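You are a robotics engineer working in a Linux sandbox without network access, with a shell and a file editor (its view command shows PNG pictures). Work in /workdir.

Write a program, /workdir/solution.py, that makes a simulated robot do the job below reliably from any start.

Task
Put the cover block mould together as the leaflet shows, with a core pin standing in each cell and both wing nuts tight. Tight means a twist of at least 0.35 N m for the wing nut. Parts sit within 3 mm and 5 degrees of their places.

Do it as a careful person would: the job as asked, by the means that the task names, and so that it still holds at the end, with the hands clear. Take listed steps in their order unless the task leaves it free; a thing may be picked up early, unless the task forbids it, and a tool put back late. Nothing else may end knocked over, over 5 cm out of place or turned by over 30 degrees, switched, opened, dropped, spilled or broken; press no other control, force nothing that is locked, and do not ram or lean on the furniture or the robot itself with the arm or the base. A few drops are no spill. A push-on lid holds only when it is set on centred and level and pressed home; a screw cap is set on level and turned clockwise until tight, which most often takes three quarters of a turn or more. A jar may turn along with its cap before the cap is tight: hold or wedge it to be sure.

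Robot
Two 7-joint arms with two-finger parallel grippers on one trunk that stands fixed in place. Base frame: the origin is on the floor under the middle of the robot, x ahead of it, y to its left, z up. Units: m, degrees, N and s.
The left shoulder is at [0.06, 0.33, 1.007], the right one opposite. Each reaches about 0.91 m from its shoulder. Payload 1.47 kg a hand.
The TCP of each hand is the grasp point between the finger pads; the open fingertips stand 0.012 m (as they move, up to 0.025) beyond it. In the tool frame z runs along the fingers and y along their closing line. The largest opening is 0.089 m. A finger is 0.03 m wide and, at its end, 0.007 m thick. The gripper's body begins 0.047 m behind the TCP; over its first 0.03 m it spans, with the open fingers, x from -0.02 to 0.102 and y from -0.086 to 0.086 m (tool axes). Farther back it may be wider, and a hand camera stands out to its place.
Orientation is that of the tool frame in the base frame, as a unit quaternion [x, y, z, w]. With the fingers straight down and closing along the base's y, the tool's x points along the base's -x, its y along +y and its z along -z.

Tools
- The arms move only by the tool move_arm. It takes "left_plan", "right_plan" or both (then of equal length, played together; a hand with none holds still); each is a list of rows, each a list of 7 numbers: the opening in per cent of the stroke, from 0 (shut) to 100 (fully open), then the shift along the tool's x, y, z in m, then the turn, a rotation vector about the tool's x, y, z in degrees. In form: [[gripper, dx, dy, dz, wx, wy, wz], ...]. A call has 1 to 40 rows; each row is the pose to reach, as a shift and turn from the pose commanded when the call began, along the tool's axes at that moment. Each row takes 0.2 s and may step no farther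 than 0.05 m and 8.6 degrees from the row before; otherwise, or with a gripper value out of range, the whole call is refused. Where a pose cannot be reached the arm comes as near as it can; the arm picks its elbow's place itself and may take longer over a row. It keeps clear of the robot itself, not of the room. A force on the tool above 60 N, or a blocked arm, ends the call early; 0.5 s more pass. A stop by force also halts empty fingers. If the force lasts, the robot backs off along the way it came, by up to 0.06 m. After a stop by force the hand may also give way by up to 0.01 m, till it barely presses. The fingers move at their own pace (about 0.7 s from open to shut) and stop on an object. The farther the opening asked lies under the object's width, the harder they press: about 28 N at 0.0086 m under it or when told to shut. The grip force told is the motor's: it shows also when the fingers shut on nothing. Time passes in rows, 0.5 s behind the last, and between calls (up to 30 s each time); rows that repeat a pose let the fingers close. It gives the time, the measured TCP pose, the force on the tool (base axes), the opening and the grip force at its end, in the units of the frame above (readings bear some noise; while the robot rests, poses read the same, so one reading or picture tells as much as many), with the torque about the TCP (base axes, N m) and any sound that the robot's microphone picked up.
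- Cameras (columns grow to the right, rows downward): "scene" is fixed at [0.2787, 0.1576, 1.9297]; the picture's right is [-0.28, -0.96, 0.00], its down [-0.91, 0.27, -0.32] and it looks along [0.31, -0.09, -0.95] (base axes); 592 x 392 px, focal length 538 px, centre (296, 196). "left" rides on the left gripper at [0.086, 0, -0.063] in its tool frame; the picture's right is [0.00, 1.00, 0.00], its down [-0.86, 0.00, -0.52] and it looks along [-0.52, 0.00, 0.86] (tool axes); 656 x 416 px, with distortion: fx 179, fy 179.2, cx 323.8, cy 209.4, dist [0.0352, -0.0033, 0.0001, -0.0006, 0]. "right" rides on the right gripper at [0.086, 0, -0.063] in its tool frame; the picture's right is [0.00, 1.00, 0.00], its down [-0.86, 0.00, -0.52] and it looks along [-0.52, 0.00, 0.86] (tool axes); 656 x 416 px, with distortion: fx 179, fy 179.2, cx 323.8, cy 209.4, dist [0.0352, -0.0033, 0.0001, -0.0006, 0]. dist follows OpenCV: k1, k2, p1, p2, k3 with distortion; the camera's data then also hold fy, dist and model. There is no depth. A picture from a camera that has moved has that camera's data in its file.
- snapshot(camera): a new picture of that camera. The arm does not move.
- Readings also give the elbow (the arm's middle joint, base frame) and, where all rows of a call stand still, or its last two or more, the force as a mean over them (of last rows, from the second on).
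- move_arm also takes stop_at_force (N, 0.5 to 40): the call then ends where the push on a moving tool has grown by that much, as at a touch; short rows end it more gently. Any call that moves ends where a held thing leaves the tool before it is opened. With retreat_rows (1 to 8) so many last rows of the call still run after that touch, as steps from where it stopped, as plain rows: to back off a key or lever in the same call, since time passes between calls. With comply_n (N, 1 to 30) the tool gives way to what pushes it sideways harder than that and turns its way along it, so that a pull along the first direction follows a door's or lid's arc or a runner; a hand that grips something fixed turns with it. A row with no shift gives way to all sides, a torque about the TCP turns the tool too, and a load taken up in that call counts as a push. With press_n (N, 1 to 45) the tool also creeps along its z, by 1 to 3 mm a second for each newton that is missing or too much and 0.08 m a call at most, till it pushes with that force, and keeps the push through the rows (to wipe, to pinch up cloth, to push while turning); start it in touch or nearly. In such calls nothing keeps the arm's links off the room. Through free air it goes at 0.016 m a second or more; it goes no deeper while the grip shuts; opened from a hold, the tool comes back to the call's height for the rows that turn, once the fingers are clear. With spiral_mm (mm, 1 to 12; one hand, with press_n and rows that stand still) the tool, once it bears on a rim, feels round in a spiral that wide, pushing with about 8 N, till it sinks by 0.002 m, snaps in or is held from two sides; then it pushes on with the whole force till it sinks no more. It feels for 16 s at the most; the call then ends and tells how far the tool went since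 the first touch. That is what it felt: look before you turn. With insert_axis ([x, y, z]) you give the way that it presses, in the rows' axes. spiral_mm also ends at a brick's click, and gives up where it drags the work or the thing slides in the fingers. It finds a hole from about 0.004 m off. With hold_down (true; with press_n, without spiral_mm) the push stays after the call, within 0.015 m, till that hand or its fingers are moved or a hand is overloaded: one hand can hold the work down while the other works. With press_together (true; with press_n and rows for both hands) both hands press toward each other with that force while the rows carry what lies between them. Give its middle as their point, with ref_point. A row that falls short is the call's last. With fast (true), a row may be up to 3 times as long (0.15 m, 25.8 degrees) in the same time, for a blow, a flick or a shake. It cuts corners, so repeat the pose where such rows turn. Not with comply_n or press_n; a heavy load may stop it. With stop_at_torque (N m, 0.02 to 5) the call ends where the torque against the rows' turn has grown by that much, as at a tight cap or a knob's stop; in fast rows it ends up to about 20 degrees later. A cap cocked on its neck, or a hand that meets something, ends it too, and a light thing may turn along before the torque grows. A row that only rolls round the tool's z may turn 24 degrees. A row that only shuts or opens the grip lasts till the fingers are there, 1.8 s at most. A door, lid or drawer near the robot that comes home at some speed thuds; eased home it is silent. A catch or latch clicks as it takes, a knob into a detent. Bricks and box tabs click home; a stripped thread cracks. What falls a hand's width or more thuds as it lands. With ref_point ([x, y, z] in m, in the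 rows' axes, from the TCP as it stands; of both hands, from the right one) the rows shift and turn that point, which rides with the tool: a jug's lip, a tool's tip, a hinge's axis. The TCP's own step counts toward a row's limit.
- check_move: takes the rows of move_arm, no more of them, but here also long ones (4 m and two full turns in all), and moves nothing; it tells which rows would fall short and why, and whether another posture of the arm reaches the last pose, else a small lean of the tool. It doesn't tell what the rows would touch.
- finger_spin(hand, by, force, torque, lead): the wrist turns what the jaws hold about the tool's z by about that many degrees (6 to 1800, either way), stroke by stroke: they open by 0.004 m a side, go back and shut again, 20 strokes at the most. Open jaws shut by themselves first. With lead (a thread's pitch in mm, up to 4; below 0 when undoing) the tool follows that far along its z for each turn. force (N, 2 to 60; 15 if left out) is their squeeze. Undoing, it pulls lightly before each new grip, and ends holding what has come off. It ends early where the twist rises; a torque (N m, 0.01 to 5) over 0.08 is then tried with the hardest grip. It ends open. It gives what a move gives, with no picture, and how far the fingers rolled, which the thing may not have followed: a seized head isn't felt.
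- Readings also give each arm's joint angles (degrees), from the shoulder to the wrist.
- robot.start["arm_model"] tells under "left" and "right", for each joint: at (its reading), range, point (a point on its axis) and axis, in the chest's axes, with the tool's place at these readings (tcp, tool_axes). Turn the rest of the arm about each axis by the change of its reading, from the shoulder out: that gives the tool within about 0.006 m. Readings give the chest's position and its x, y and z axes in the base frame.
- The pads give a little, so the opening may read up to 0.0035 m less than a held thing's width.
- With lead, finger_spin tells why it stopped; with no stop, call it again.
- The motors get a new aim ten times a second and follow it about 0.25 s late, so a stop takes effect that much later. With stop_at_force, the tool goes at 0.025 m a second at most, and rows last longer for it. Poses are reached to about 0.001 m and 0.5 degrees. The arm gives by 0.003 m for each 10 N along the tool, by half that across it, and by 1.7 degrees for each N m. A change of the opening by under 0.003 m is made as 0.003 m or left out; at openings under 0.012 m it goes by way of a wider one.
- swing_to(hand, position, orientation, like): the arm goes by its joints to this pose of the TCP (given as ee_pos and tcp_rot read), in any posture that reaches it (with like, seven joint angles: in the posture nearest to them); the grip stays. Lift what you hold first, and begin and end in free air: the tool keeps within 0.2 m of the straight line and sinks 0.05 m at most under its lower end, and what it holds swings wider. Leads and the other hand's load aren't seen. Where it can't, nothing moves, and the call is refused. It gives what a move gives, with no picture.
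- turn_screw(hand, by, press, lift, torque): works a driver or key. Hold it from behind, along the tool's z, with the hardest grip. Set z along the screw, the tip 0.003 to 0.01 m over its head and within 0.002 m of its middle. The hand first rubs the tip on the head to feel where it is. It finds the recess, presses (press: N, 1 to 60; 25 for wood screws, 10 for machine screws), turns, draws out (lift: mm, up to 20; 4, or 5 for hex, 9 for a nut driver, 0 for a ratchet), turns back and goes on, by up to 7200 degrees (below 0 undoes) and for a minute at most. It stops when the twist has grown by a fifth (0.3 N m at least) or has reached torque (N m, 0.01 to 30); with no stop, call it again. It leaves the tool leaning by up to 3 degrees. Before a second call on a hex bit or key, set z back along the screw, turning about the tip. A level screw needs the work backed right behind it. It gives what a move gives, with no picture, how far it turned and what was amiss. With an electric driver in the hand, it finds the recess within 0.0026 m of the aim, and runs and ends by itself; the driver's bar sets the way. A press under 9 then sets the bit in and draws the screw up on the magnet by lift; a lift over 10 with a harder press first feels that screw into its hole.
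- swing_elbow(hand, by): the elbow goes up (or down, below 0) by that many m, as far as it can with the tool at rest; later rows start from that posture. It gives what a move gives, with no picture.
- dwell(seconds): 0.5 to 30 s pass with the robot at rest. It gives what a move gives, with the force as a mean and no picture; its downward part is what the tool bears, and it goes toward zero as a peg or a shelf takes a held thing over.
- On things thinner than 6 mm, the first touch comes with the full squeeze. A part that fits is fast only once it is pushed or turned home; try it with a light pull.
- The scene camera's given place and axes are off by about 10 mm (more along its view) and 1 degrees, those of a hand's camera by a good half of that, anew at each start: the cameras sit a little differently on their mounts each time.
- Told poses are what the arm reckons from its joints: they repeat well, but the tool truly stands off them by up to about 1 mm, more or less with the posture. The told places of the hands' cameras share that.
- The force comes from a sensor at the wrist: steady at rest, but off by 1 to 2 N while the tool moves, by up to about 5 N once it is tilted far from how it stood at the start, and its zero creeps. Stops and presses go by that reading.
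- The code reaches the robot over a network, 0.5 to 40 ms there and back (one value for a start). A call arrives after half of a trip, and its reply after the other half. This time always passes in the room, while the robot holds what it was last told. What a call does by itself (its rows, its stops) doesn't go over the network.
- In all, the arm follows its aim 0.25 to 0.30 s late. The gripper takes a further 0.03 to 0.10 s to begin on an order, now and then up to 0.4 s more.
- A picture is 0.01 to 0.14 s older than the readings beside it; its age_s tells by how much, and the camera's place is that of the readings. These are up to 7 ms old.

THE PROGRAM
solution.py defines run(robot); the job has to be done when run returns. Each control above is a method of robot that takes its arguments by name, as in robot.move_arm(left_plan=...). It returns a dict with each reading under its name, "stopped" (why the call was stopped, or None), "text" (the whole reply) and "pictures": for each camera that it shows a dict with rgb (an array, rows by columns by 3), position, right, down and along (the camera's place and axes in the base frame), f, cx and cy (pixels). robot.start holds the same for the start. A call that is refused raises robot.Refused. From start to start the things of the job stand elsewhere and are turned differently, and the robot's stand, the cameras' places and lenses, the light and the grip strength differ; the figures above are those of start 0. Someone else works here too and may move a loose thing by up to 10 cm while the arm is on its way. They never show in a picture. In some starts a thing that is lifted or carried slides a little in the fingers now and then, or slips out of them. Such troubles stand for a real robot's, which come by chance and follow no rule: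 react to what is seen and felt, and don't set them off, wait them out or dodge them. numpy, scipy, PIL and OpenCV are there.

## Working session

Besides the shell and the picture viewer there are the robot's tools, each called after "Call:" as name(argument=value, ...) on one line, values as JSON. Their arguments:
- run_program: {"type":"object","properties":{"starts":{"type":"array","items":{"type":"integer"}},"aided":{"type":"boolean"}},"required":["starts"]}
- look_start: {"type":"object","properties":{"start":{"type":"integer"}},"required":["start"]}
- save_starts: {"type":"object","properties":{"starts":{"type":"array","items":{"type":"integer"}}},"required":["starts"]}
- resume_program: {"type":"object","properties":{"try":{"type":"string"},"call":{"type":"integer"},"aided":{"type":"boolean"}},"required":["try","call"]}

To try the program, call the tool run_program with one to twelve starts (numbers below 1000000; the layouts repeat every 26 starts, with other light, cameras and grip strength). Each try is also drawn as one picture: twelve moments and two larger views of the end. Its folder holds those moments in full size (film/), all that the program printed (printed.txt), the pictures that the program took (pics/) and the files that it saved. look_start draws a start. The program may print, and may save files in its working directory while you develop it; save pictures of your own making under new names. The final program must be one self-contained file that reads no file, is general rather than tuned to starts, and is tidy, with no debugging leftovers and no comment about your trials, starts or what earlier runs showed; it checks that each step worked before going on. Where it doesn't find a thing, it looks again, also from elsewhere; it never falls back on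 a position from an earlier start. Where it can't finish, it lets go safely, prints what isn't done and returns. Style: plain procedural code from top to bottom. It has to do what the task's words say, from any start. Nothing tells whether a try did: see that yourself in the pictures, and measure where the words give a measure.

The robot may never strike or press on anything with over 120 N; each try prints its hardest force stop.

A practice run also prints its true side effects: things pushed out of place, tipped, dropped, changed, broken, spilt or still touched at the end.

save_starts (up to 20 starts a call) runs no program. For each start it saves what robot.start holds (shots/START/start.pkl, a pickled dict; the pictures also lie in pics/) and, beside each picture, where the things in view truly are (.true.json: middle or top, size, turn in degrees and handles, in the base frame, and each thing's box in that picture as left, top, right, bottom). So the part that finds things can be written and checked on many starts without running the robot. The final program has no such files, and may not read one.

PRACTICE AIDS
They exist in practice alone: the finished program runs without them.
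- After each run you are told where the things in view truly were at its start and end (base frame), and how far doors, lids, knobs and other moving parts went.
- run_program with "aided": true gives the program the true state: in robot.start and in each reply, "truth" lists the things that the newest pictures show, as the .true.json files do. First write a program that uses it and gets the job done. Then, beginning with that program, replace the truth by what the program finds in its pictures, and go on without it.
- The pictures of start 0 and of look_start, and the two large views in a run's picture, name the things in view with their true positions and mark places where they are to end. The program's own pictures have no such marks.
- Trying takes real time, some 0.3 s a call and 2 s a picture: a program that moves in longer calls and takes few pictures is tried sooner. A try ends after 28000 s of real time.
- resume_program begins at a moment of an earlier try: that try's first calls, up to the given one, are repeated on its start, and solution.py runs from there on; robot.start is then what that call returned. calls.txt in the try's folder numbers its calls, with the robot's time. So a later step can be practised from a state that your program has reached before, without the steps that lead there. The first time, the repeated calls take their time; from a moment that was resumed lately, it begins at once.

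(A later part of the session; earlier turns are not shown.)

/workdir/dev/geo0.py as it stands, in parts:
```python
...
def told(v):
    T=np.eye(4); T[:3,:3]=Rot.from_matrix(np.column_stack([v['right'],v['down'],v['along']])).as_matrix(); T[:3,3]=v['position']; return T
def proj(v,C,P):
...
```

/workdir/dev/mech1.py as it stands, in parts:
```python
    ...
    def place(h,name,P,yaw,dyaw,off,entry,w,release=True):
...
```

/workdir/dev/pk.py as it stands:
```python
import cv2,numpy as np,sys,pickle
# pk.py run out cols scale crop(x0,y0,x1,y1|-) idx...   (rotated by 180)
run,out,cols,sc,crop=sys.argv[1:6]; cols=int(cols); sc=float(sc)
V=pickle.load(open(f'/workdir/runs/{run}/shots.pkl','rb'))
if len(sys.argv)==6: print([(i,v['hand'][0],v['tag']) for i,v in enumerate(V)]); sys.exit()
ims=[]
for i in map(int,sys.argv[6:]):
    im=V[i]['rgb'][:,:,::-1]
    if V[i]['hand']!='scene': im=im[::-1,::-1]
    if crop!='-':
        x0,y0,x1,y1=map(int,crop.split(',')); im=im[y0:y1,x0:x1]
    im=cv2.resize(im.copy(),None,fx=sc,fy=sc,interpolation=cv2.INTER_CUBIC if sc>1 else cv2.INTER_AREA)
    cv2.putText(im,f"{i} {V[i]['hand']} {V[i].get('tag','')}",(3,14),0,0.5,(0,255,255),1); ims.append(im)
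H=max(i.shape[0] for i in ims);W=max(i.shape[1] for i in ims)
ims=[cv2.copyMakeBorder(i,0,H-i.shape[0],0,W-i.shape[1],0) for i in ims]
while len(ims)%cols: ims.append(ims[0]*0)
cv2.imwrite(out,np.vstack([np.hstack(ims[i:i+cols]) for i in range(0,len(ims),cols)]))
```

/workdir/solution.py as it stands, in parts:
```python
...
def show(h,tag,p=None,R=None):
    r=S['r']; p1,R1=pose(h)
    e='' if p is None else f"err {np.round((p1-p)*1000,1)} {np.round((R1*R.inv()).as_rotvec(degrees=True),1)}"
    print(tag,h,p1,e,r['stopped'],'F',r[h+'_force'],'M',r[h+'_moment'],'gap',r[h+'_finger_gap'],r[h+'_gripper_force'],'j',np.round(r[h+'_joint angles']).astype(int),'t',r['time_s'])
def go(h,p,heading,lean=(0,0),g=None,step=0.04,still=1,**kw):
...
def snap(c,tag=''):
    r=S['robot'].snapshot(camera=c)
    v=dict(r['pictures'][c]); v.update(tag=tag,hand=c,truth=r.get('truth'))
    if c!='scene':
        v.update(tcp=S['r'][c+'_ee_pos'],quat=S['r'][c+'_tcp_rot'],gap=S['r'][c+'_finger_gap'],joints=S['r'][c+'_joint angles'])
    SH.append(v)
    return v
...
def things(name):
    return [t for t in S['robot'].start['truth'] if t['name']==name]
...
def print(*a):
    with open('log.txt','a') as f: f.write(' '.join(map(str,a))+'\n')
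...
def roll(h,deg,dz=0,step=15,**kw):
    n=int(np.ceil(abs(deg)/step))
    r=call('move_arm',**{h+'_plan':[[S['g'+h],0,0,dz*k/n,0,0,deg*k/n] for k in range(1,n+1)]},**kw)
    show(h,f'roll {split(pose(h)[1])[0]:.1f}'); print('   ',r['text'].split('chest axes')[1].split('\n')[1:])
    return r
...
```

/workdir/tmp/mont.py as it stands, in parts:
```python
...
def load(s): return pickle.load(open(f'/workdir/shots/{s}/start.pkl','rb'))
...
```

```bash
cd /workdir; mkdir -p src
cat > src/p1_shapes.py <<'E'
"""Puts the cover block mould together: sides, dividers, end blocks, wing nuts, core pins.

Things are found by colour and outline in the hand cameras, which are first calibrated on the
mould's base plate. Poses are 4 x 4 matrices in the base frame, in metres and degrees.
"""
import cv2
import numpy as np
from scipy.spatial import ConvexHull
from scipy.spatial.transform import Rotation

HANDS = ("left", "right")
UP = np.array([0.0, 0.0, 1.0])

# The robot.
SHOULDER = {"left": np.array([0.06, 0.33, 1.007]), "right": np.array([0.06, -0.33, 1.007])}
WRIST_BEHIND, WRIST_ASIDE = 0.247, 0.076
STRETCH_RANGE = (0.25, 0.638)
ROLL_LIMIT = 168.0
STROKE = 0.0887

# The mould's proportions in millimetres; its true size is measured.
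PLATE_THICKNESS = 16.0
CELL_PITCH = 56.0
STUD_X, STUD_HEIGHT = 103.0, 62.0
THREAD_PITCH = 1.5
RACK_FLOOR = 6.0

# What is known so far: the robot's last reply, the calibration, the shapes and the things.
world = {}


# ---------------------------------------------------------------- poses

def frame(position=(0, 0, 0), turn=(0, 0, 0)):
    pose = np.eye(4)
    pose[:3, :3] = cv2.Rodrigues(np.radians(np.asarray(turn, float)))[0]
    pose[:3, 3] = position
    return pose


def apply(pose, points):
    return np.asarray(points) @ pose[:3, :3].T + pose[:3, 3]


def inverse(pose):
    return np.linalg.inv(pose)


def turn_of(pose):
    return Rotation.from_matrix(pose[:3, :3]).as_rotvec(degrees=True)


def moved(pose, shift=(0, 0, 0), turn=(0, 0, 0)):
    """The pose turned about its own origin and shifted, both along the base's axes."""
    result = frame(turn=turn) @ pose
    result[:3, 3] = pose[:3, 3] + shift
    return result


def raised(pose, height):
    return moved(pose, height * UP)


def bearing(vector):
    return np.degrees(np.arctan2(vector[1], vector[0]))


def angle_between(a, b):
    return np.degrees(np.arctan2(np.linalg.norm(np.cross(a, b)), np.dot(a, b)))


def wrap(angle):
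    return (angle + 180.0) % 360.0 - 180.0


def unit(vectors):
    return vectors / np.maximum(np.linalg.norm(vectors, axis=-1, keepdims=True), 1e-12)


def mm(length):
    """A length of the mould's proportions at its measured size, in metres."""
    return np.asarray(length, float) * 0.001 * world["scale"]


# ---------------------------------------------------------------- shapes

def box(x0, x1, y0, y1, z0, z1):
    return np.array([[x, y, z] for x in (x0, x1) for y in (y0, y1) for z in (z0, z1)], float)


def ring(x, y, z, radius, corners=16):
    angle = np.arange(corners) * 2 * np.pi / corners
    return np.column_stack([x + radius * np.cos(angle), y + radius * np.sin(angle), np.full(corners, z)])


def lathe(x, y, profile):
    return np.vstack([ring(x, y, z, radius) for radius, z in profile])


def mirrored(half_thickness, outline):
    """A solid that is symmetric in x and y, from one half of its outline in (y, z)."""
    return np.array([[x, side * y, z] for x in (-half_thickness, half_thickness)
                     for side in (-1, 1) for y, z in outline], float)


def hull_planes(corners):
    planes = ConvexHull(corners).equations
    return planes[np.unique(planes.round(5), axis=0, return_index=True)[1]]


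def make_shape(solids, marks=(), spacing=0.003):
    """A shape of convex solids, with points along their edges and along outlines on top faces.

    Each row of "edges" holds a point, the edge's direction and the normals of its two faces.
    """
    planes = [hull_planes(solid) for solid in solids]
    lines = [(a, b, UP, UP) for mark in marks for a, b in zip(mark, np.roll(mark, 1, axis=0))]
    for solid in solids:
        hull = ConvexHull(solid)
        normals = hull.equations[:, :3]
        for face, neighbours in enumerate(hull.neighbors):
            for opposite, other in enumerate(neighbours):
                if other > face and normals[face] @ normals[other] < 0.9999:
                    a, b = solid[np.delete(hull.simplices[face], opposite)]
                    lines.append((a, b, normals[face], normals[other]))
    edges = []
    for a, b, first, second in lines:
        count = max(1, round(np.linalg.norm(b - a) / spacing))
        edges += [(a + (b - a) * (k + 0.5) / count, unit(b - a), first, second) for k in range(count)]
    edges = np.array(edges)
    buried = np.zeros(len(edges), bool)
    for face, other in ((2, 3), (3, 2)):
        beside = edges[:, 0] + 0.0003 * edges[:, face] - 0.0001 * edges[:, other]
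        for plane in planes:
            buried |= (beside @ plane[:, :3].T + plane[:, 3]).max(axis=1) < 0
    corners = np.vstack(solids)
    return {"solids": solids, "planes": planes, "edges": edges[~buried], "corners": corners,
            "middle": (corners.min(axis=0) + corners.max(axis=0)) / 2,
            "radius": np.linalg.norm(np.ptp(corners, axis=0)) / 2}


def build_shapes():
    """Each thing stands upright on the origin of its frame; the plate's origin is in its top."""
    wing = [(9, 1.5), (13, 2), (23, 9), (25.4, 15), (25.4, 19), (22.5, 25), (16, 25), (9, 11.5)]
    designs = {
        "plate": ([box(-150, 150, -70, 70, -PLATE_THICKNESS, 0)]
                  + [lathe(x, 0, [(5, 0), (5, STUD_HEIGHT)]) for x in (-STUD_X, STUD_X)]
                  + [lathe(x, y, [(4, 0), (4, 11)]) for x in (-CELL_PITCH, CELL_PITCH) for y in (-38, 38)],
                  [[(-55, -67, 0), (55, -67, 0), (55, -53, 0), (-55, -53, 0)]], 6),
        "side": ([box(-125, 125, -11, 7, 0, 40)]
                 + [box(a, b, 7, 11, 0, 40) for a, b in ((-125, -32), (-24, 24), (32, 125))],
                 [ring(x, -2, 40, 5.5) for x in (-CELL_PITCH, CELL_PITCH)], 4),
        "divider": ([mirrored(3, [(25.5, 0), (28.4, 3), (28.4, 40)]),
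                     mirrored(3, [(13, 40), (13, 57), (10, 60)])], [], 2),
        "block": ([mirrored(22, [(20.5, 0), (24.5, 4), (24.5, 39.5)]), box(-22, 22, -46, 46, 39.5, 49.6)],
                  [ring(0, 0, 49.6, 6.2)], 3),
        "nut": ([lathe(0, 0, [(10.9, 0), (9, 11.5)])]
                + [[(side * x, y, z) for x, z in wing for y in (-2.1, 2.1)] for side in (-1, 1)],
                [ring(0, 0, 11.5, 5)], 2),
        "pin": ([lathe(0, 0, [(2.8, 0), (4, 2), (4, 56)]), lathe(0, 0, [(9, 56), (9, 74.5), (7.5, 76)])], [], 3),
        "divider rack": ([box(a, b, -35, 35, 0, 20) for a, b in ((-46, -29), (-21, 21), (29, 46))], [], 10),
        "pin rack": ([box(-72, 72, -18, 18, 0, 28)], [], 10),
    }
    world["shapes"] = {kind: make_shape([mm(s) for s in solids], [mm(m) for m in marks], 0.001 * spacing)
                       for kind, (solids, marks, spacing) in designs.items()}


def fingertip(gap):
    """How far the fingertips stand beyond the TCP; they swing on links as they close."""
    return np.sqrt(0.055 ** 2 - (gap / 2 - 0.0089) ** 2) - 0.030


def gripper_solids(gap):
    """Fingers, knuckles, links and body in the tool frame."""
    pad, tip = gap / 2, fingertip(gap)
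    finger = [box(-0.015, 0.015, pad, pad + 0.007, tip - 0.018, tip),
              box(-0.016, 0.016, pad, pad + 0.012, tip - 0.042, tip - 0.018),
              np.vstack([box(-0.016, 0.016, pad, pad + 0.020, tip - 0.045, tip - 0.038),
                         box(-0.008, 0.008, pad, pad + 0.036, tip - 0.070, tip - 0.052),
                         box(-0.008, 0.008, 0.012, 0.060 + 0.6 * pad, -0.085, -0.070),
                         box(-0.018, 0.018, 0.011, 0.030, -0.085, -0.070)])]
    body = np.vstack([box(-0.021, 0.021, -0.045, 0.045, -0.07, -0.054),
                      box(-0.038, 0.038, -0.045, 0.045, -0.20, -0.12)])
    return finger + [solid * [1, -1, 1] for solid in finger] + [body]

E
cat > src/p2_vision.py <<'E'

# ---------------------------------------------------------------- cameras

def make_view(picture, hand, reply):
    axes = np.column_stack([picture["right"], picture["down"], picture["along"]])
    rgb = picture["rgb"].astype(np.float32)
    opponent = np.array([[0.33, 0.33, 0.33], [0.9, -0.9, 0.0], [0.5, 0.5, -1.0]], np.float32)
    view = {"hand": hand, "size": np.array(rgb.shape[1::-1]),
            "told": frame(picture["position"], Rotation.from_matrix(axes).as_rotvec(degrees=True)),
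            "focal": np.array([picture["f"], picture.get("fy", picture["f"])]),
            "centre": np.array([picture["cx"], picture["cy"]]) - 0.5,
            "dist": picture.get("dist", np.zeros(5)),
            "contrast": cv2.GaussianBlur(rgb, (0, 0), 0.6) @ opponent.T,
            "log": np.log(cv2.GaussianBlur(rgb, (0, 0), 0.6) + 6.0), "gripper": []}
    if hand in HANDS:
        view["tool"] = tool_pose(hand, reply)
        view["gripper"] = [hull_planes(solid) - [0, 0, 0, 0.001]
                           for solid in gripper_solids(reply[hand + "_finger_gap"])]
    return view


def look(hand):
    return make_view(world["robot"].snapshot(camera=hand)["pictures"][hand], hand, world["reply"])


def camera_pose(view):
    return view["told"] @ world["mount"][view["hand"]]


def project(view, points):
    """Pixels of points that are given in the camera's frame."""
    flat = points[..., :2] / np.maximum(points[..., 2:], 1e-3)
    x, y = flat[..., 0], flat[..., 1]
    k1, k2, p1, p2 = view["dist"][:4]
    r2 = np.minimum(x * x + y * y, 7.0)
    radial = 1 + k1 * r2 + k2 * r2 * r2 + 2 * np.clip(p1 * y + p2 * x, -0.01, 0.01)
    return np.stack([x * radial + p2 * r2, y * radial + p1 * r2], axis=-1) * view["focal"] + view["centre"]


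def pixels_of(view, points):
    return project(view, apply(inverse(camera_pose(view)), points))


def in_picture(view, pixels, border=3):
    return ((pixels >= border) & (pixels <= view["size"] - 1 - border)).all(axis=-1)


def sample(image, pixels):
    return cv2.remap(image, np.clip(pixels, -9, 9999).astype(np.float32), None, cv2.INTER_LINEAR)


def hidden(points, eye, solids):
    """Which points the convex solids, given by their planes, hide from the eye."""
    result = np.zeros(len(points), bool)
    for planes in solids:
        at_point = points @ planes[:, :3].T + planes[:, 3] + 1e-5
        change = at_point - (planes[:, :3] @ eye + planes[:, 3])
        crossing = at_point / np.where(change == 0, 1e-12, change)
        enter = np.where(change >= 0, crossing, 0).max(axis=1)
        leave = np.where(change < 0, crossing, 1).min(axis=1)
        result |= np.maximum(enter, 0) < np.minimum(leave, 1)
    return result


def unobstructed(view, points, things):
    """Which points of the base frame the view shows past the gripper and the given things."""
    eye = camera_pose(view)[:3, 3]
    clear = in_picture(view, pixels_of(view, points))
    if view["gripper"]:
        back = inverse(view["tool"])
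        clear[clear] = ~hidden(apply(back, points[clear]), apply(back, eye), view["gripper"])
    rays = unit(points - eye)
    for thing in things:
        shape, back = world["shapes"][thing["kind"]], inverse(thing["pose"])
        near = clear & (np.linalg.norm(np.cross(rays, middle_of(thing) - eye), axis=1) < shape["radius"])
        clear[near] = ~hidden(apply(back, points[near]), apply(back, eye), shape["planes"])
    return clear


def middle_of(thing):
    return apply(thing["pose"], world["shapes"][thing["kind"]]["middle"])


def things_but(*excluded):
    return [thing for thing in world["things"]
            if thing["pose"] is not None and not any(thing is other for other in excluded)]


# ---------------------------------------------------------------- fitting outlines

def match_edges(view, shape, in_camera, others, reach):
    """Looks up to reach pixels across each visible edge of the shape for an edge in the picture."""
    points, along, first, second = shape["edges"].transpose(1, 0, 2)
    eye = inverse(in_camera)[:3, 3]
    sight = unit(eye - points)
    facing = np.sort([(first * sight).sum(axis=1), (second * sight).sum(axis=1)], axis=0)
    bend = (first * second).sum(axis=1)
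    outline = (facing[0] <= 0) & (facing[1] > 0)
    keep = outline | ((facing[0] > 0.25) & ((bend < 0.5) | (bend > 0.99999)))
    keep[keep] = ~hidden(points[keep], eye, shape["planes"])
    keep[keep] = unobstructed(view, apply(camera_pose(view) @ in_camera, points[keep]), others)
    if keep.sum() < 4:
        return None
    points = points[keep]
    pixels = project(view, apply(in_camera, points))
    tangent = unit(project(view, apply(in_camera, points + 1e-4 * along[keep])) - pixels)
    normal = tangent[:, ::-1] * [1, -1]
    steps = np.arange(-reach - 1.5, reach + 1.6, 0.5)
    across = pixels[:, None] + steps[:, None] * normal[:, None]
    profile = np.mean([sample(view["contrast"], across + k * tangent[:, None]) for k in (-1, 0, 1)], axis=0)
    slope = np.linalg.norm(profile[:, 3:] - profile[:, :-3], axis=2)
    inside = in_picture(view, across, 1)
    slope *= inside[:, 3:] & inside[:, :-3]
    before, here, after = slope[:, :-2], slope[:, 1:-1], slope[:, 2:]
    offsets = steps[1:-4] + 0.75
    merit = np.sqrt(here) * np.exp(-0.7 * (offsets / reach) ** 2) * ((here >= before) & (here > after))
    best = np.arange(len(points)), merit.argmax(axis=1)
    curve = np.minimum(before[best] - 2 * here[best] + after[best], -1e-6)
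    offset = offsets[best[1]] + np.clip(0.25 * (before[best] - after[best]) / curve, -0.25, 0.25)
    strength = here[best] * (merit[best] > 0)
    return {"view": view, "points": points, "normal": normal, "target": pixels + offset[:, None] * normal,
            "weight": strength ** 2 / (strength ** 2 + 6.0 ** 2), "outline": outline[keep]}


def fit_edges(kind, views, place, spread, others, reaches):
    """Adjusts parameters until the shape's edges lie on those of the pictures.

    place(parameters, view) is the shape's pose in that camera, and spread is how far each
    parameter is expected to lie from zero. Also returns the share of the outline that was found.
    """
    spread = np.asarray(spread, float)
    x = np.zeros(len(spread))
    for reach in reaches:
        matches = [match_edges(view, world["shapes"][kind], place(x * spread, view), others, reach)
                   for view in views]
        matches = [match for match in matches if match]
        if not matches:
            return x * spread, 0.0
        strength = np.concatenate([match["weight"] for match in matches])
        error = edge_errors(matches, place, x * spread)
        slopes = np.column_stack([(edge_errors(matches, place, (x + 0.01 * step) * spread) - error) / 0.01
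                                  for step in np.eye(len(x))])
        change = np.zeros(len(x))
        for tolerance in np.array([1.0, 0.6, 0.4, 0.25, 0.25, 0.25]) * reach:
            weight = strength / (1 + ((error + slopes @ change) / tolerance) ** 2) / reach
            weighted = slopes.T * weight
            change = np.linalg.solve(weighted @ slopes + np.eye(len(x)), -weighted @ error - x)
        x += change
    outline = np.concatenate([match["outline"] for match in matches])
    found = (np.abs(error + slopes @ change) < 0.9) & (strength > 0.4)
    return x * spread, (found & outline).sum() / max(outline.sum(), 12)


def edge_errors(matches, place, parameters):
    return np.concatenate([((project(m["view"], apply(place(parameters, m["view"]), m["points"])) - m["target"])
                            * m["normal"]).sum(axis=1) for m in matches])


def fit_pose(kind, pose, views, others, spread, reaches=(5, 3, 2, 2), axes=np.eye(3)):
    """Refines a pose; spread is its doubt along (m) and about (degrees) the given axes."""
    middle = frame(world["shapes"][kind]["middle"])
    centred, back = pose @ middle, inverse(middle)

    def adjusted(x):
        return moved(centred, axes @ x[:3], axes @ x[3:]) @ back

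    x, support = fit_edges(kind, views, lambda x, view: inverse(camera_pose(view)) @ adjusted(x),
                           spread, others, reaches)
    return adjusted(x), support

E
cat > tmp/t3.py <<'E'
import json,numpy as np
out=[]
for s in range(26):
    seen={}
    for c in ['scene','left','right']:
        for t in json.load(open(f'/workdir/shots/{s}/pics/000_{c}.true.json'))['things']: seen[(t['name'],tuple(t['centre']))]=t
    for t in seen.values():
        c=np.array(t['centre'][:2]); d=[c-[0.06,y] for y in(.33,-.33)]; d=min(d,key=np.linalg.norm)
        if np.linalg.norm(d)>0.735: out.append((round(float(np.linalg.norm(d)),3),s,t['name'][-5:],int((t['yaw']+(0 if 'side' in t['name'] else 90)-np.degrees(np.arctan2(d[1],d[0]))+90)%180-90)))
print(sorted(out)[::-1])
import pickle
for r in ['005_start13','005_start25']:
    V=pickle.load(open(f'/workdir/runs/{r}/shots.pkl','rb'))
    print({str(t) for v in V for t in v['truth'] if t['name'] in('leaflet','concrete cover block')})
E
python3 tmp/t3.py
```

```text
[(0.849, 16, 'block', 33), (0.839, 2, 'g nut', -1), (0.838, 20, 'g nut', -56), (0.812, 20, ' side', 4), (0.802, 10, 'g nut', 11), (0.792, 14, 'block', -26), (0.787, 23, 'g nut', 50), (0.787, 19, 'g nut', 60), (0.783, 1, 'g nut', -78), (0.778, 4, 'g nut', -80), (0.77, 6, 'block', 52), (0.768, 12, 'g nut', -32), (0.763, 19, 'block', 34), (0.756, 5, 'block', 55), (0.753, 7, 'block', 11), (0.752, 24, 'g nut', 61), (0.751, 3, 'g nut', 38), (0.746, 17, 'g nut', -38), (0.744, 6, ' side', -81)]
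{"{'name': 'leaflet', 'centre': [0.996, 0.025, 0.866], 'size': [0.406, 0.186, 0.257], 'yaw': -87.0, 'tilt': 0, 'foot_top_z': [0.738, 0.994]}", "{'name': 'concrete cover block', 'centre': [1.018, -0.335, 0.758], 'size': [0.048, 0.048, 0.041], 'yaw': -96.0, 'tilt': 0, 'foot_top_z': [0.738, 0.779]}", "{'name': 'concrete cover block', 'centre': [1.027, -0.253, 0.758], 'size': [0.048, 0.048, 0.041], 'yaw': -74.0, 'tilt': 0, 'foot_top_z': [0.738, 0.779]}", "{'name': 'concrete cover block', 'centre': [1.104, -0.302, 0.758], 'size': [0.048, 0.048, 0.041], 'yaw': -51.0, 'tilt': 0, 'foot_top_z': [0.738, 0.779]}"}
{"{'name': 'leaflet', 'centre': [0.827, -0.081, 0.863], 'size': [0.391, 0.179, 0.247], 'yaw': -93.0, 'tilt': 0, 'foot_top_z': [0.739, 0.986]}", "{'name': 'concrete cover block', 'centre': [0.976, -0.454, 0.758], 'size': [0.049, 0.049, 0.038], 'yaw': -63.0, 'tilt': 0, 'foot_top_z': [0.739, 0.777]}", "{'name': 'concrete cover block', 'centre': [0.885, -0.468, 0.758], 'size': [0.049, 0.049, 0.038], 'yaw': -108.0, 'tilt': 0, 'foot_top_z': [0.739, 0.777]}", "{'name': 'concrete cover block', 'centre': [0.91, -0.39, 0.758], 'size': [0.049, 0.049, 0.038], 'yaw': -86.0, 'tilt': 0, 'foot_top_z': [0.739, 0.777]}"}
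```

Call:
save_starts(starts=[26,52,42])

```text
shots/26: start.pkl, pics/000_scene.true.json, pics/000_right.true.json, pics/000_left.true.json
shots/52: start.pkl, pics/000_scene.true.json, pics/000_right.true.json, pics/000_left.true.json
shots/42: start.pkl, pics/000_scene.true.json, pics/000_right.true.json, pics/000_left.true.json
```

```bash
cd /workdir; for s in 0 26 52 16 42; do python3 -c "
import json
print($s,[(t['centre'],t['size'][0],t['yaw']) for t in json.load(open('shots/$s/pics/000_scene.true.json'))['things']][:4])"; done
```

```text
0 [([0.647, 0.254, 0.757], 0.231, -13.0), ([0.595, -0.158, 0.772], 0.006, -86.0), ([0.756, 0.151, 0.761], 0.041, -119.0), ([0.674, 0.443, 0.757], 0.231, -160.0)]
26 [([0.647, 0.254, 0.757], 0.231, -13.0), ([0.595, -0.158, 0.772], 0.006, -86.0), ([0.756, 0.151, 0.761], 0.041, -119.0), ([0.674, 0.443, 0.757], 0.231, -160.0)]
52 [([0.647, 0.254, 0.757], 0.231, -13.0), ([0.595, -0.158, 0.772], 0.006, -86.0), ([0.756, 0.151, 0.761], 0.041, -119.0), ([0.674, 0.443, 0.757], 0.231, -160.0)]
16 [([0.398, -0.237, 0.761], 0.257, 21.0), ([0.53, -0.566, 0.777], 0.006, -103.0), ([0.877, -0.099, 0.766], 0.045, -41.0), ([0.67, -0.051, 0.761], 0.257, -20.0)]
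42 [([0.398, -0.237, 0.761], 0.257, 21.0), ([0.53, -0.566, 0.777], 0.006, -103.0), ([0.877, -0.099, 0.766], 0.045, -41.0), ([0.67, -0.051, 0.761], 0.257, -20.0)]
```

```bash
cd /workdir && ls -la . src dev runs shots tmp && cat src/p1_shapes.py
```

```text
.:
total 48
drwxr-xr-x  9 agent agent 4096 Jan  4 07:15 .
drwxr-xr-x 22 root  root  4096 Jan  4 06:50 ..
drwxr-xr-x  2 agent agent 4096 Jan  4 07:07 dev
drwxr-xr-x  2 agent agent 4096 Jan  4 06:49 pics
drwxr-xr-x  8 agent agent 4096 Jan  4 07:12 runs
drwxr-xr-x 31 agent agent 4096 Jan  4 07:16 shots
-rw-r--r--  1 agent agent 5681 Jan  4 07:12 solution.py
drwxr-xr-x  2 agent agent 4096 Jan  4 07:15 src
drwxr-xr-x  3 agent agent 4096 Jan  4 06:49 start0
drwxr-xr-x  2 agent agent 4096 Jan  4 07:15 tmp

dev:
total 32
drwxr-xr-x 2 agent agent 4096 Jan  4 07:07 .
drwxr-xr-x 9 agent agent 4096 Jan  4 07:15 ..
-rw-r--r-- 1 agent agent 3761 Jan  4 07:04 geo0.py
-rw-r--r-- 1 agent agent 3756 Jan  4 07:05 lib0.py
-rw-r--r-- 1 agent agent 7035 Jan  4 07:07 mech1.py
-rw-r--r-- 1 agent agent  704 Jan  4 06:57 mont.py
-rw-r--r-- 1 agent agent  995 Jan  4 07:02 pk.py

runs:
total 32
drwxr-xr-x 8 agent agent 4096 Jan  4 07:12 .
drwxr-xr-x 9 agent agent 4096 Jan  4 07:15 ..
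drwxr-xr-x 4 agent agent 4096 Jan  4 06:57 004_start0
drwxr-xr-x 4 agent agent 4096 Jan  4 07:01 005_start13
drwxr-xr-x 4 agent agent 4096 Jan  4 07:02 005_start25
drwxr-xr-x 4 agent agent 4096 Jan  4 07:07 006_start25
drwxr-xr-x 4 agent agent 4096 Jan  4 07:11 007_start25
drwxr-xr-x 4 agent agent 4096 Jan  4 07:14 008_start25

shots:
total 124
drwxr-xr-x 31 agent agent 4096 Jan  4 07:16 .
drwxr-xr-x  9 agent agent 4096 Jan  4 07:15 ..
drwxr-xr-x  3 agent agent 4096 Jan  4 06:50 0
drwxr-xr-x  3 agent agent 4096 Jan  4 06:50 1
drwxr-xr-x  3 agent agent 4096 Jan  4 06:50 10
drwxr-xr-x  3 agent agent 4096 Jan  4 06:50 11
drwxr-xr-x  3 agent agent 4096 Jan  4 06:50 12
drwxr-xr-x  3 agent agent 4096 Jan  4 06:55 13
drwxr-xr-x  3 agent agent 4096 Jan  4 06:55 14
drwxr-xr-x  3 agent agent 4096 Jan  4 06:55 15
drwxr-xr-x  3 agent agent 4096 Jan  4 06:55 16
drwxr-xr-x  3 agent agent 4096 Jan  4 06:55 17
drwxr-xr-x  3 agent agent 4096 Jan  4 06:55 18
drwxr-xr-x  3 agent agent 4096 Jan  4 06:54 19
drwxr-xr-x  3 agent agent 4096 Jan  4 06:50 2
drwxr-xr-x  3 agent agent 4096 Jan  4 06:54 20
drwxr-xr-x  3 agent agent 4096 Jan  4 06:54 21
drwxr-xr-x  3 agent agent 4096 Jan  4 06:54 22
drwxr-xr-x  3 agent agent 4096 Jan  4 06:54 23
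drwxr-xr-x  3 agent agent 4096 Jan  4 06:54 24
drwxr-xr-x  3 agent agent 4096 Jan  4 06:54 25
drwxr-xr-x  3 agent agent 4096 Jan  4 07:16 26
drwxr-xr-x  3 agent agent 4096 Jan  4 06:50 3
drwxr-xr-x  3 agent agent 4096 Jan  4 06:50 4
drwxr-xr-x  3 agent agent 4096 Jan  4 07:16 42
drwxr-xr-x  3 agent agent 4096 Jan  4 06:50 5
drwxr-xr-x  3 agent agent 4096 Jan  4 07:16 52
drwxr-xr-x  3 agent agent 4096 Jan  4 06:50 6
drwxr-xr-x  3 agent agent 4096 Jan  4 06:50 7
drwxr-xr-x  3 agent agent 4096 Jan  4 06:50 8
drwxr-xr-x  3 agent agent 4096 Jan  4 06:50 9

src:
total 24
drwxr-xr-x 2 agent agent 4096 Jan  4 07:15 .
drwxr-xr-x 9 agent agent 4096 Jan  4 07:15 ..
-rw-r--r-- 1 agent agent 7581 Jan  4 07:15 p1_shapes.py
-rw-r--r-- 1 agent agent 8147 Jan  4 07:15 p2_vision.py

tmp:
total 16224
drwxr-xr-x 2 agent agent    4096 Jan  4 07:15 .
drwxr-xr-x 9 agent agent    4096 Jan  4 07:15 ..
-rw-r--r-- 1 agent agent 1668058 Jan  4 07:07 a.png
-rw-r--r-- 1 agent agent 1349000 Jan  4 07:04 b.png
-rw-r--r-- 1 agent agent 1587664 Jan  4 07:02 c.png
-rw-r--r-- 1 agent agent     813 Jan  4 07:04 cal.pkl
-rw-r--r-- 1 agent agent 4603197 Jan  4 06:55 m0.png
-rw-r--r-- 1 agent agent 5515521 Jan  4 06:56 m1.png
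-rw-r--r-- 1 agent agent     879 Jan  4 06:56 mont.py
-rw-r--r-- 1 agent agent 1819764 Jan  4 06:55 s0.png
-rw-r--r-- 1 agent agent     804 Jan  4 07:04 t1.py
-rw-r--r-- 1 agent agent    2496 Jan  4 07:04 t2.py
-rw-r--r-- 1 agent agent     796 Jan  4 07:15 t3.py
-rw-r--r-- 1 agent agent   28382 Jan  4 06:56 truth.txt
"""Puts the cover block mould together: sides, dividers, end blocks, wing nuts, core pins.

Things are found by colour and outline in the hand cameras, which are first calibrated on the
mould's base plate. Poses are 4 x 4 matrices in the base frame, in metres and degrees.
"""
import cv2
import numpy as np
from scipy.spatial import ConvexHull
from scipy.spatial.transform import Rotation

HANDS = ("left", "right")
UP = np.array([0.0, 0.0, 1.0])

# The robot.
SHOULDER = {"left": np.array([0.06, 0.33, 1.007]), "right": np.array([0.06, -0.33, 1.007])}
WRIST_BEHIND, WRIST_ASIDE = 0.247, 0.076
STRETCH_RANGE = (0.25, 0.638)
ROLL_LIMIT = 168.0
STROKE = 0.0887

# The mould's proportions in millimetres; its true size is measured.
PLATE_THICKNESS = 16.0
CELL_PITCH = 56.0
STUD_X, STUD_HEIGHT = 103.0, 62.0
THREAD_PITCH = 1.5
RACK_FLOOR = 6.0

# What is known so far: the robot's last reply, the calibration, the shapes and the things.
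world = {}


# ---------------------------------------------------------------- poses

def frame(position=(0, 0, 0), turn=(0, 0, 0)):
    pose = np.eye(4)
    pose[:3, :3] = cv2.Rodrigues(np.radians(np.asarray(turn, float)))[0]
    pose[:3, 3] = position
    return pose


def apply(pose, points):
    return np.asarray(points) @ pose[:3, :3].T + pose[:3, 3]


def inverse(pose):
    return np.linalg.inv(pose)


def turn_of(pose):
    return Rotation.from_matrix(pose[:3, :3]).as_rotvec(degrees=True)


def moved(pose, shift=(0, 0, 0), turn=(0, 0, 0)):
    """The pose turned about its own origin and shifted, both along the base's axes."""
    result = frame(turn=turn) @ pose
    result[:3, 3] = pose[:3, 3] + shift
    return result


def raised(pose, height):
    return moved(pose, height * UP)


def bearing(vector):
    return np.degrees(np.arctan2(vector[1], vector[0]))


def angle_between(a, b):
    return np.degrees(np.arctan2(np.linalg.norm(np.cross(a, b)), np.dot(a, b)))


def wrap(angle):
    return (angle + 180.0) % 360.0 - 180.0


def unit(vectors):
    return vectors / np.maximum(np.linalg.norm(vectors, axis=-1, keepdims=True), 1e-12)


def mm(length):
    """A length of the mould's proportions at its measured size, in metres."""
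    return np.asarray(length, float) * 0.001 * world["scale"]


# ---------------------------------------------------------------- shapes

def box(x0, x1, y0, y1, z0, z1):
    return np.array([[x, y, z] for x in (x0, x1) for y in (y0, y1) for z in (z0, z1)], float)


def ring(x, y, z, radius, corners=16):
    angle = np.arange(corners) * 2 * np.pi / corners
    return np.column_stack([x + radius * np.cos(angle), y + radius * np.sin(angle), np.full(corners, z)])


def lathe(x, y, profile):
    return np.vstack([ring(x, y, z, radius) for radius, z in profile])


def mirrored(half_thickness, outline):
    """A solid that is symmetric in x and y, from one half of its outline in (y, z)."""
    return np.array([[x, side * y, z] for x in (-half_thickness, half_thickness)
                     for side in (-1, 1) for y, z in outline], float)


def hull_planes(corners):
    planes = ConvexHull(corners).equations
    return planes[np.unique(planes.round(5), axis=0, return_index=True)[1]]


def make_shape(solids, marks=(), spacing=0.003):
    """A shape of convex solids, with points along their edges and along outlines on top faces.

    Each row of "edges" holds a point, the edge's direction and the normals of its two faces.
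    """
    planes = [hull_planes(solid) for solid in solids]
    lines = [(a, b, UP, UP) for mark in marks for a, b in zip(mark, np.roll(mark, 1, axis=0))]
    for solid in solids:
        hull = ConvexHull(solid)
        normals = hull.equations[:, :3]
        for face, neighbours in enumerate(hull.neighbors):
            for opposite, other in enumerate(neighbours):
                if other > face and normals[face] @ normals[other] < 0.9999:
                    a, b = solid[np.delete(hull.simplices[face], opposite)]
                    lines.append((a, b, normals[face], normals[other]))
    edges = []
    for a, b, first, second in lines:
        count = max(1, round(np.linalg.norm(b - a) / spacing))
        edges += [(a + (b - a) * (k + 0.5) / count, unit(b - a), first, second) for k in range(count)]
    edges = np.array(edges)
    buried = np.zeros(len(edges), bool)
    for face, other in ((2, 3), (3, 2)):
        beside = edges[:, 0] + 0.0003 * edges[:, face] - 0.0001 * edges[:, other]
        for plane in planes:
            buried |= (beside @ plane[:, :3].T + plane[:, 3]).max(axis=1) < 0
    corners = np.vstack(solids)
    return {"solids": solids, "planes": planes, "edges": edges[~buried], "corners": corners,
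            "middle": (corners.min(axis=0) + corners.max(axis=0)) / 2,
            "radius": np.linalg.norm(np.ptp(corners, axis=0)) / 2}


def build_shapes():
    """Each thing stands upright on the origin of its frame; the plate's origin is in its top."""
    wing = [(9, 1.5), (13, 2), (23, 9), (25.4, 15), (25.4, 19), (22.5, 25), (16, 25), (9, 11.5)]
    designs = {
        "plate": ([box(-150, 150, -70, 70, -PLATE_THICKNESS, 0)]
                  + [lathe(x, 0, [(5, 0), (5, STUD_HEIGHT)]) for x in (-STUD_X, STUD_X)]
                  + [lathe(x, y, [(4, 0), (4, 11)]) for x in (-CELL_PITCH, CELL_PITCH) for y in (-38, 38)],
                  [[(-55, -67, 0), (55, -67, 0), (55, -53, 0), (-55, -53, 0)]], 6),
        "side": ([box(-125, 125, -11, 7, 0, 40)]
                 + [box(a, b, 7, 11, 0, 40) for a, b in ((-125, -32), (-24, 24), (32, 125))],
                 [ring(x, -2, 40, 5.5) for x in (-CELL_PITCH, CELL_PITCH)], 4),
        "divider": ([mirrored(3, [(25.5, 0), (28.4, 3), (28.4, 40)]),
                     mirrored(3, [(13, 40), (13, 57), (10, 60)])], [], 2),
        "block": ([mirrored(22, [(20.5, 0), (24.5, 4), (24.5, 39.5)]), box(-22, 22, -46, 46, 39.5, 49.6)],
                  [ring(0, 0, 49.6, 6.2)], 3),
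        "nut": ([lathe(0, 0, [(10.9, 0), (9, 11.5)])]
                + [[(side * x, y, z) for x, z in wing for y in (-2.1, 2.1)] for side in (-1, 1)],
                [ring(0, 0, 11.5, 5)], 2),
        "pin": ([lathe(0, 0, [(2.8, 0), (4, 2), (4, 56)]), lathe(0, 0, [(9, 56), (9, 74.5), (7.5, 76)])], [], 3),
        "divider rack": ([box(a, b, -35, 35, 0, 20) for a, b in ((-46, -29), (-21, 21), (29, 46))], [], 10),
        "pin rack": ([box(-72, 72, -18, 18, 0, 28)], [], 10),
    }
    world["shapes"] = {kind: make_shape([mm(s) for s in solids], [mm(m) for m in marks], 0.001 * spacing)
                       for kind, (solids, marks, spacing) in designs.items()}


def fingertip(gap):
    """How far the fingertips stand beyond the TCP; they swing on links as they close."""
    return np.sqrt(0.055 ** 2 - (gap / 2 - 0.0089) ** 2) - 0.030


def gripper_solids(gap):
    """Fingers, knuckles, links and body in the tool frame."""
    pad, tip = gap / 2, fingertip(gap)
    finger = [box(-0.015, 0.015, pad, pad + 0.007, tip - 0.018, tip),
              box(-0.016, 0.016, pad, pad + 0.012, tip - 0.042, tip - 0.018),
              np.vstack([box(-0.016, 0.016, pad, pad + 0.020, tip - 0.045, tip - 0.038),
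                         box(-0.008, 0.008, pad, pad + 0.036, tip - 0.070, tip - 0.052),
                         box(-0.008, 0.008, 0.012, 0.060 + 0.6 * pad, -0.085, -0.070),
                         box(-0.018, 0.018, 0.011, 0.030, -0.085, -0.070)])]
    body = np.vstack([box(-0.021, 0.021, -0.045, 0.045, -0.07, -0.054),
                      box(-0.038, 0.038, -0.045, 0.045, -0.20, -0.12)])
    return finger + [solid * [1, -1, 1] for solid in finger] + [body]
```

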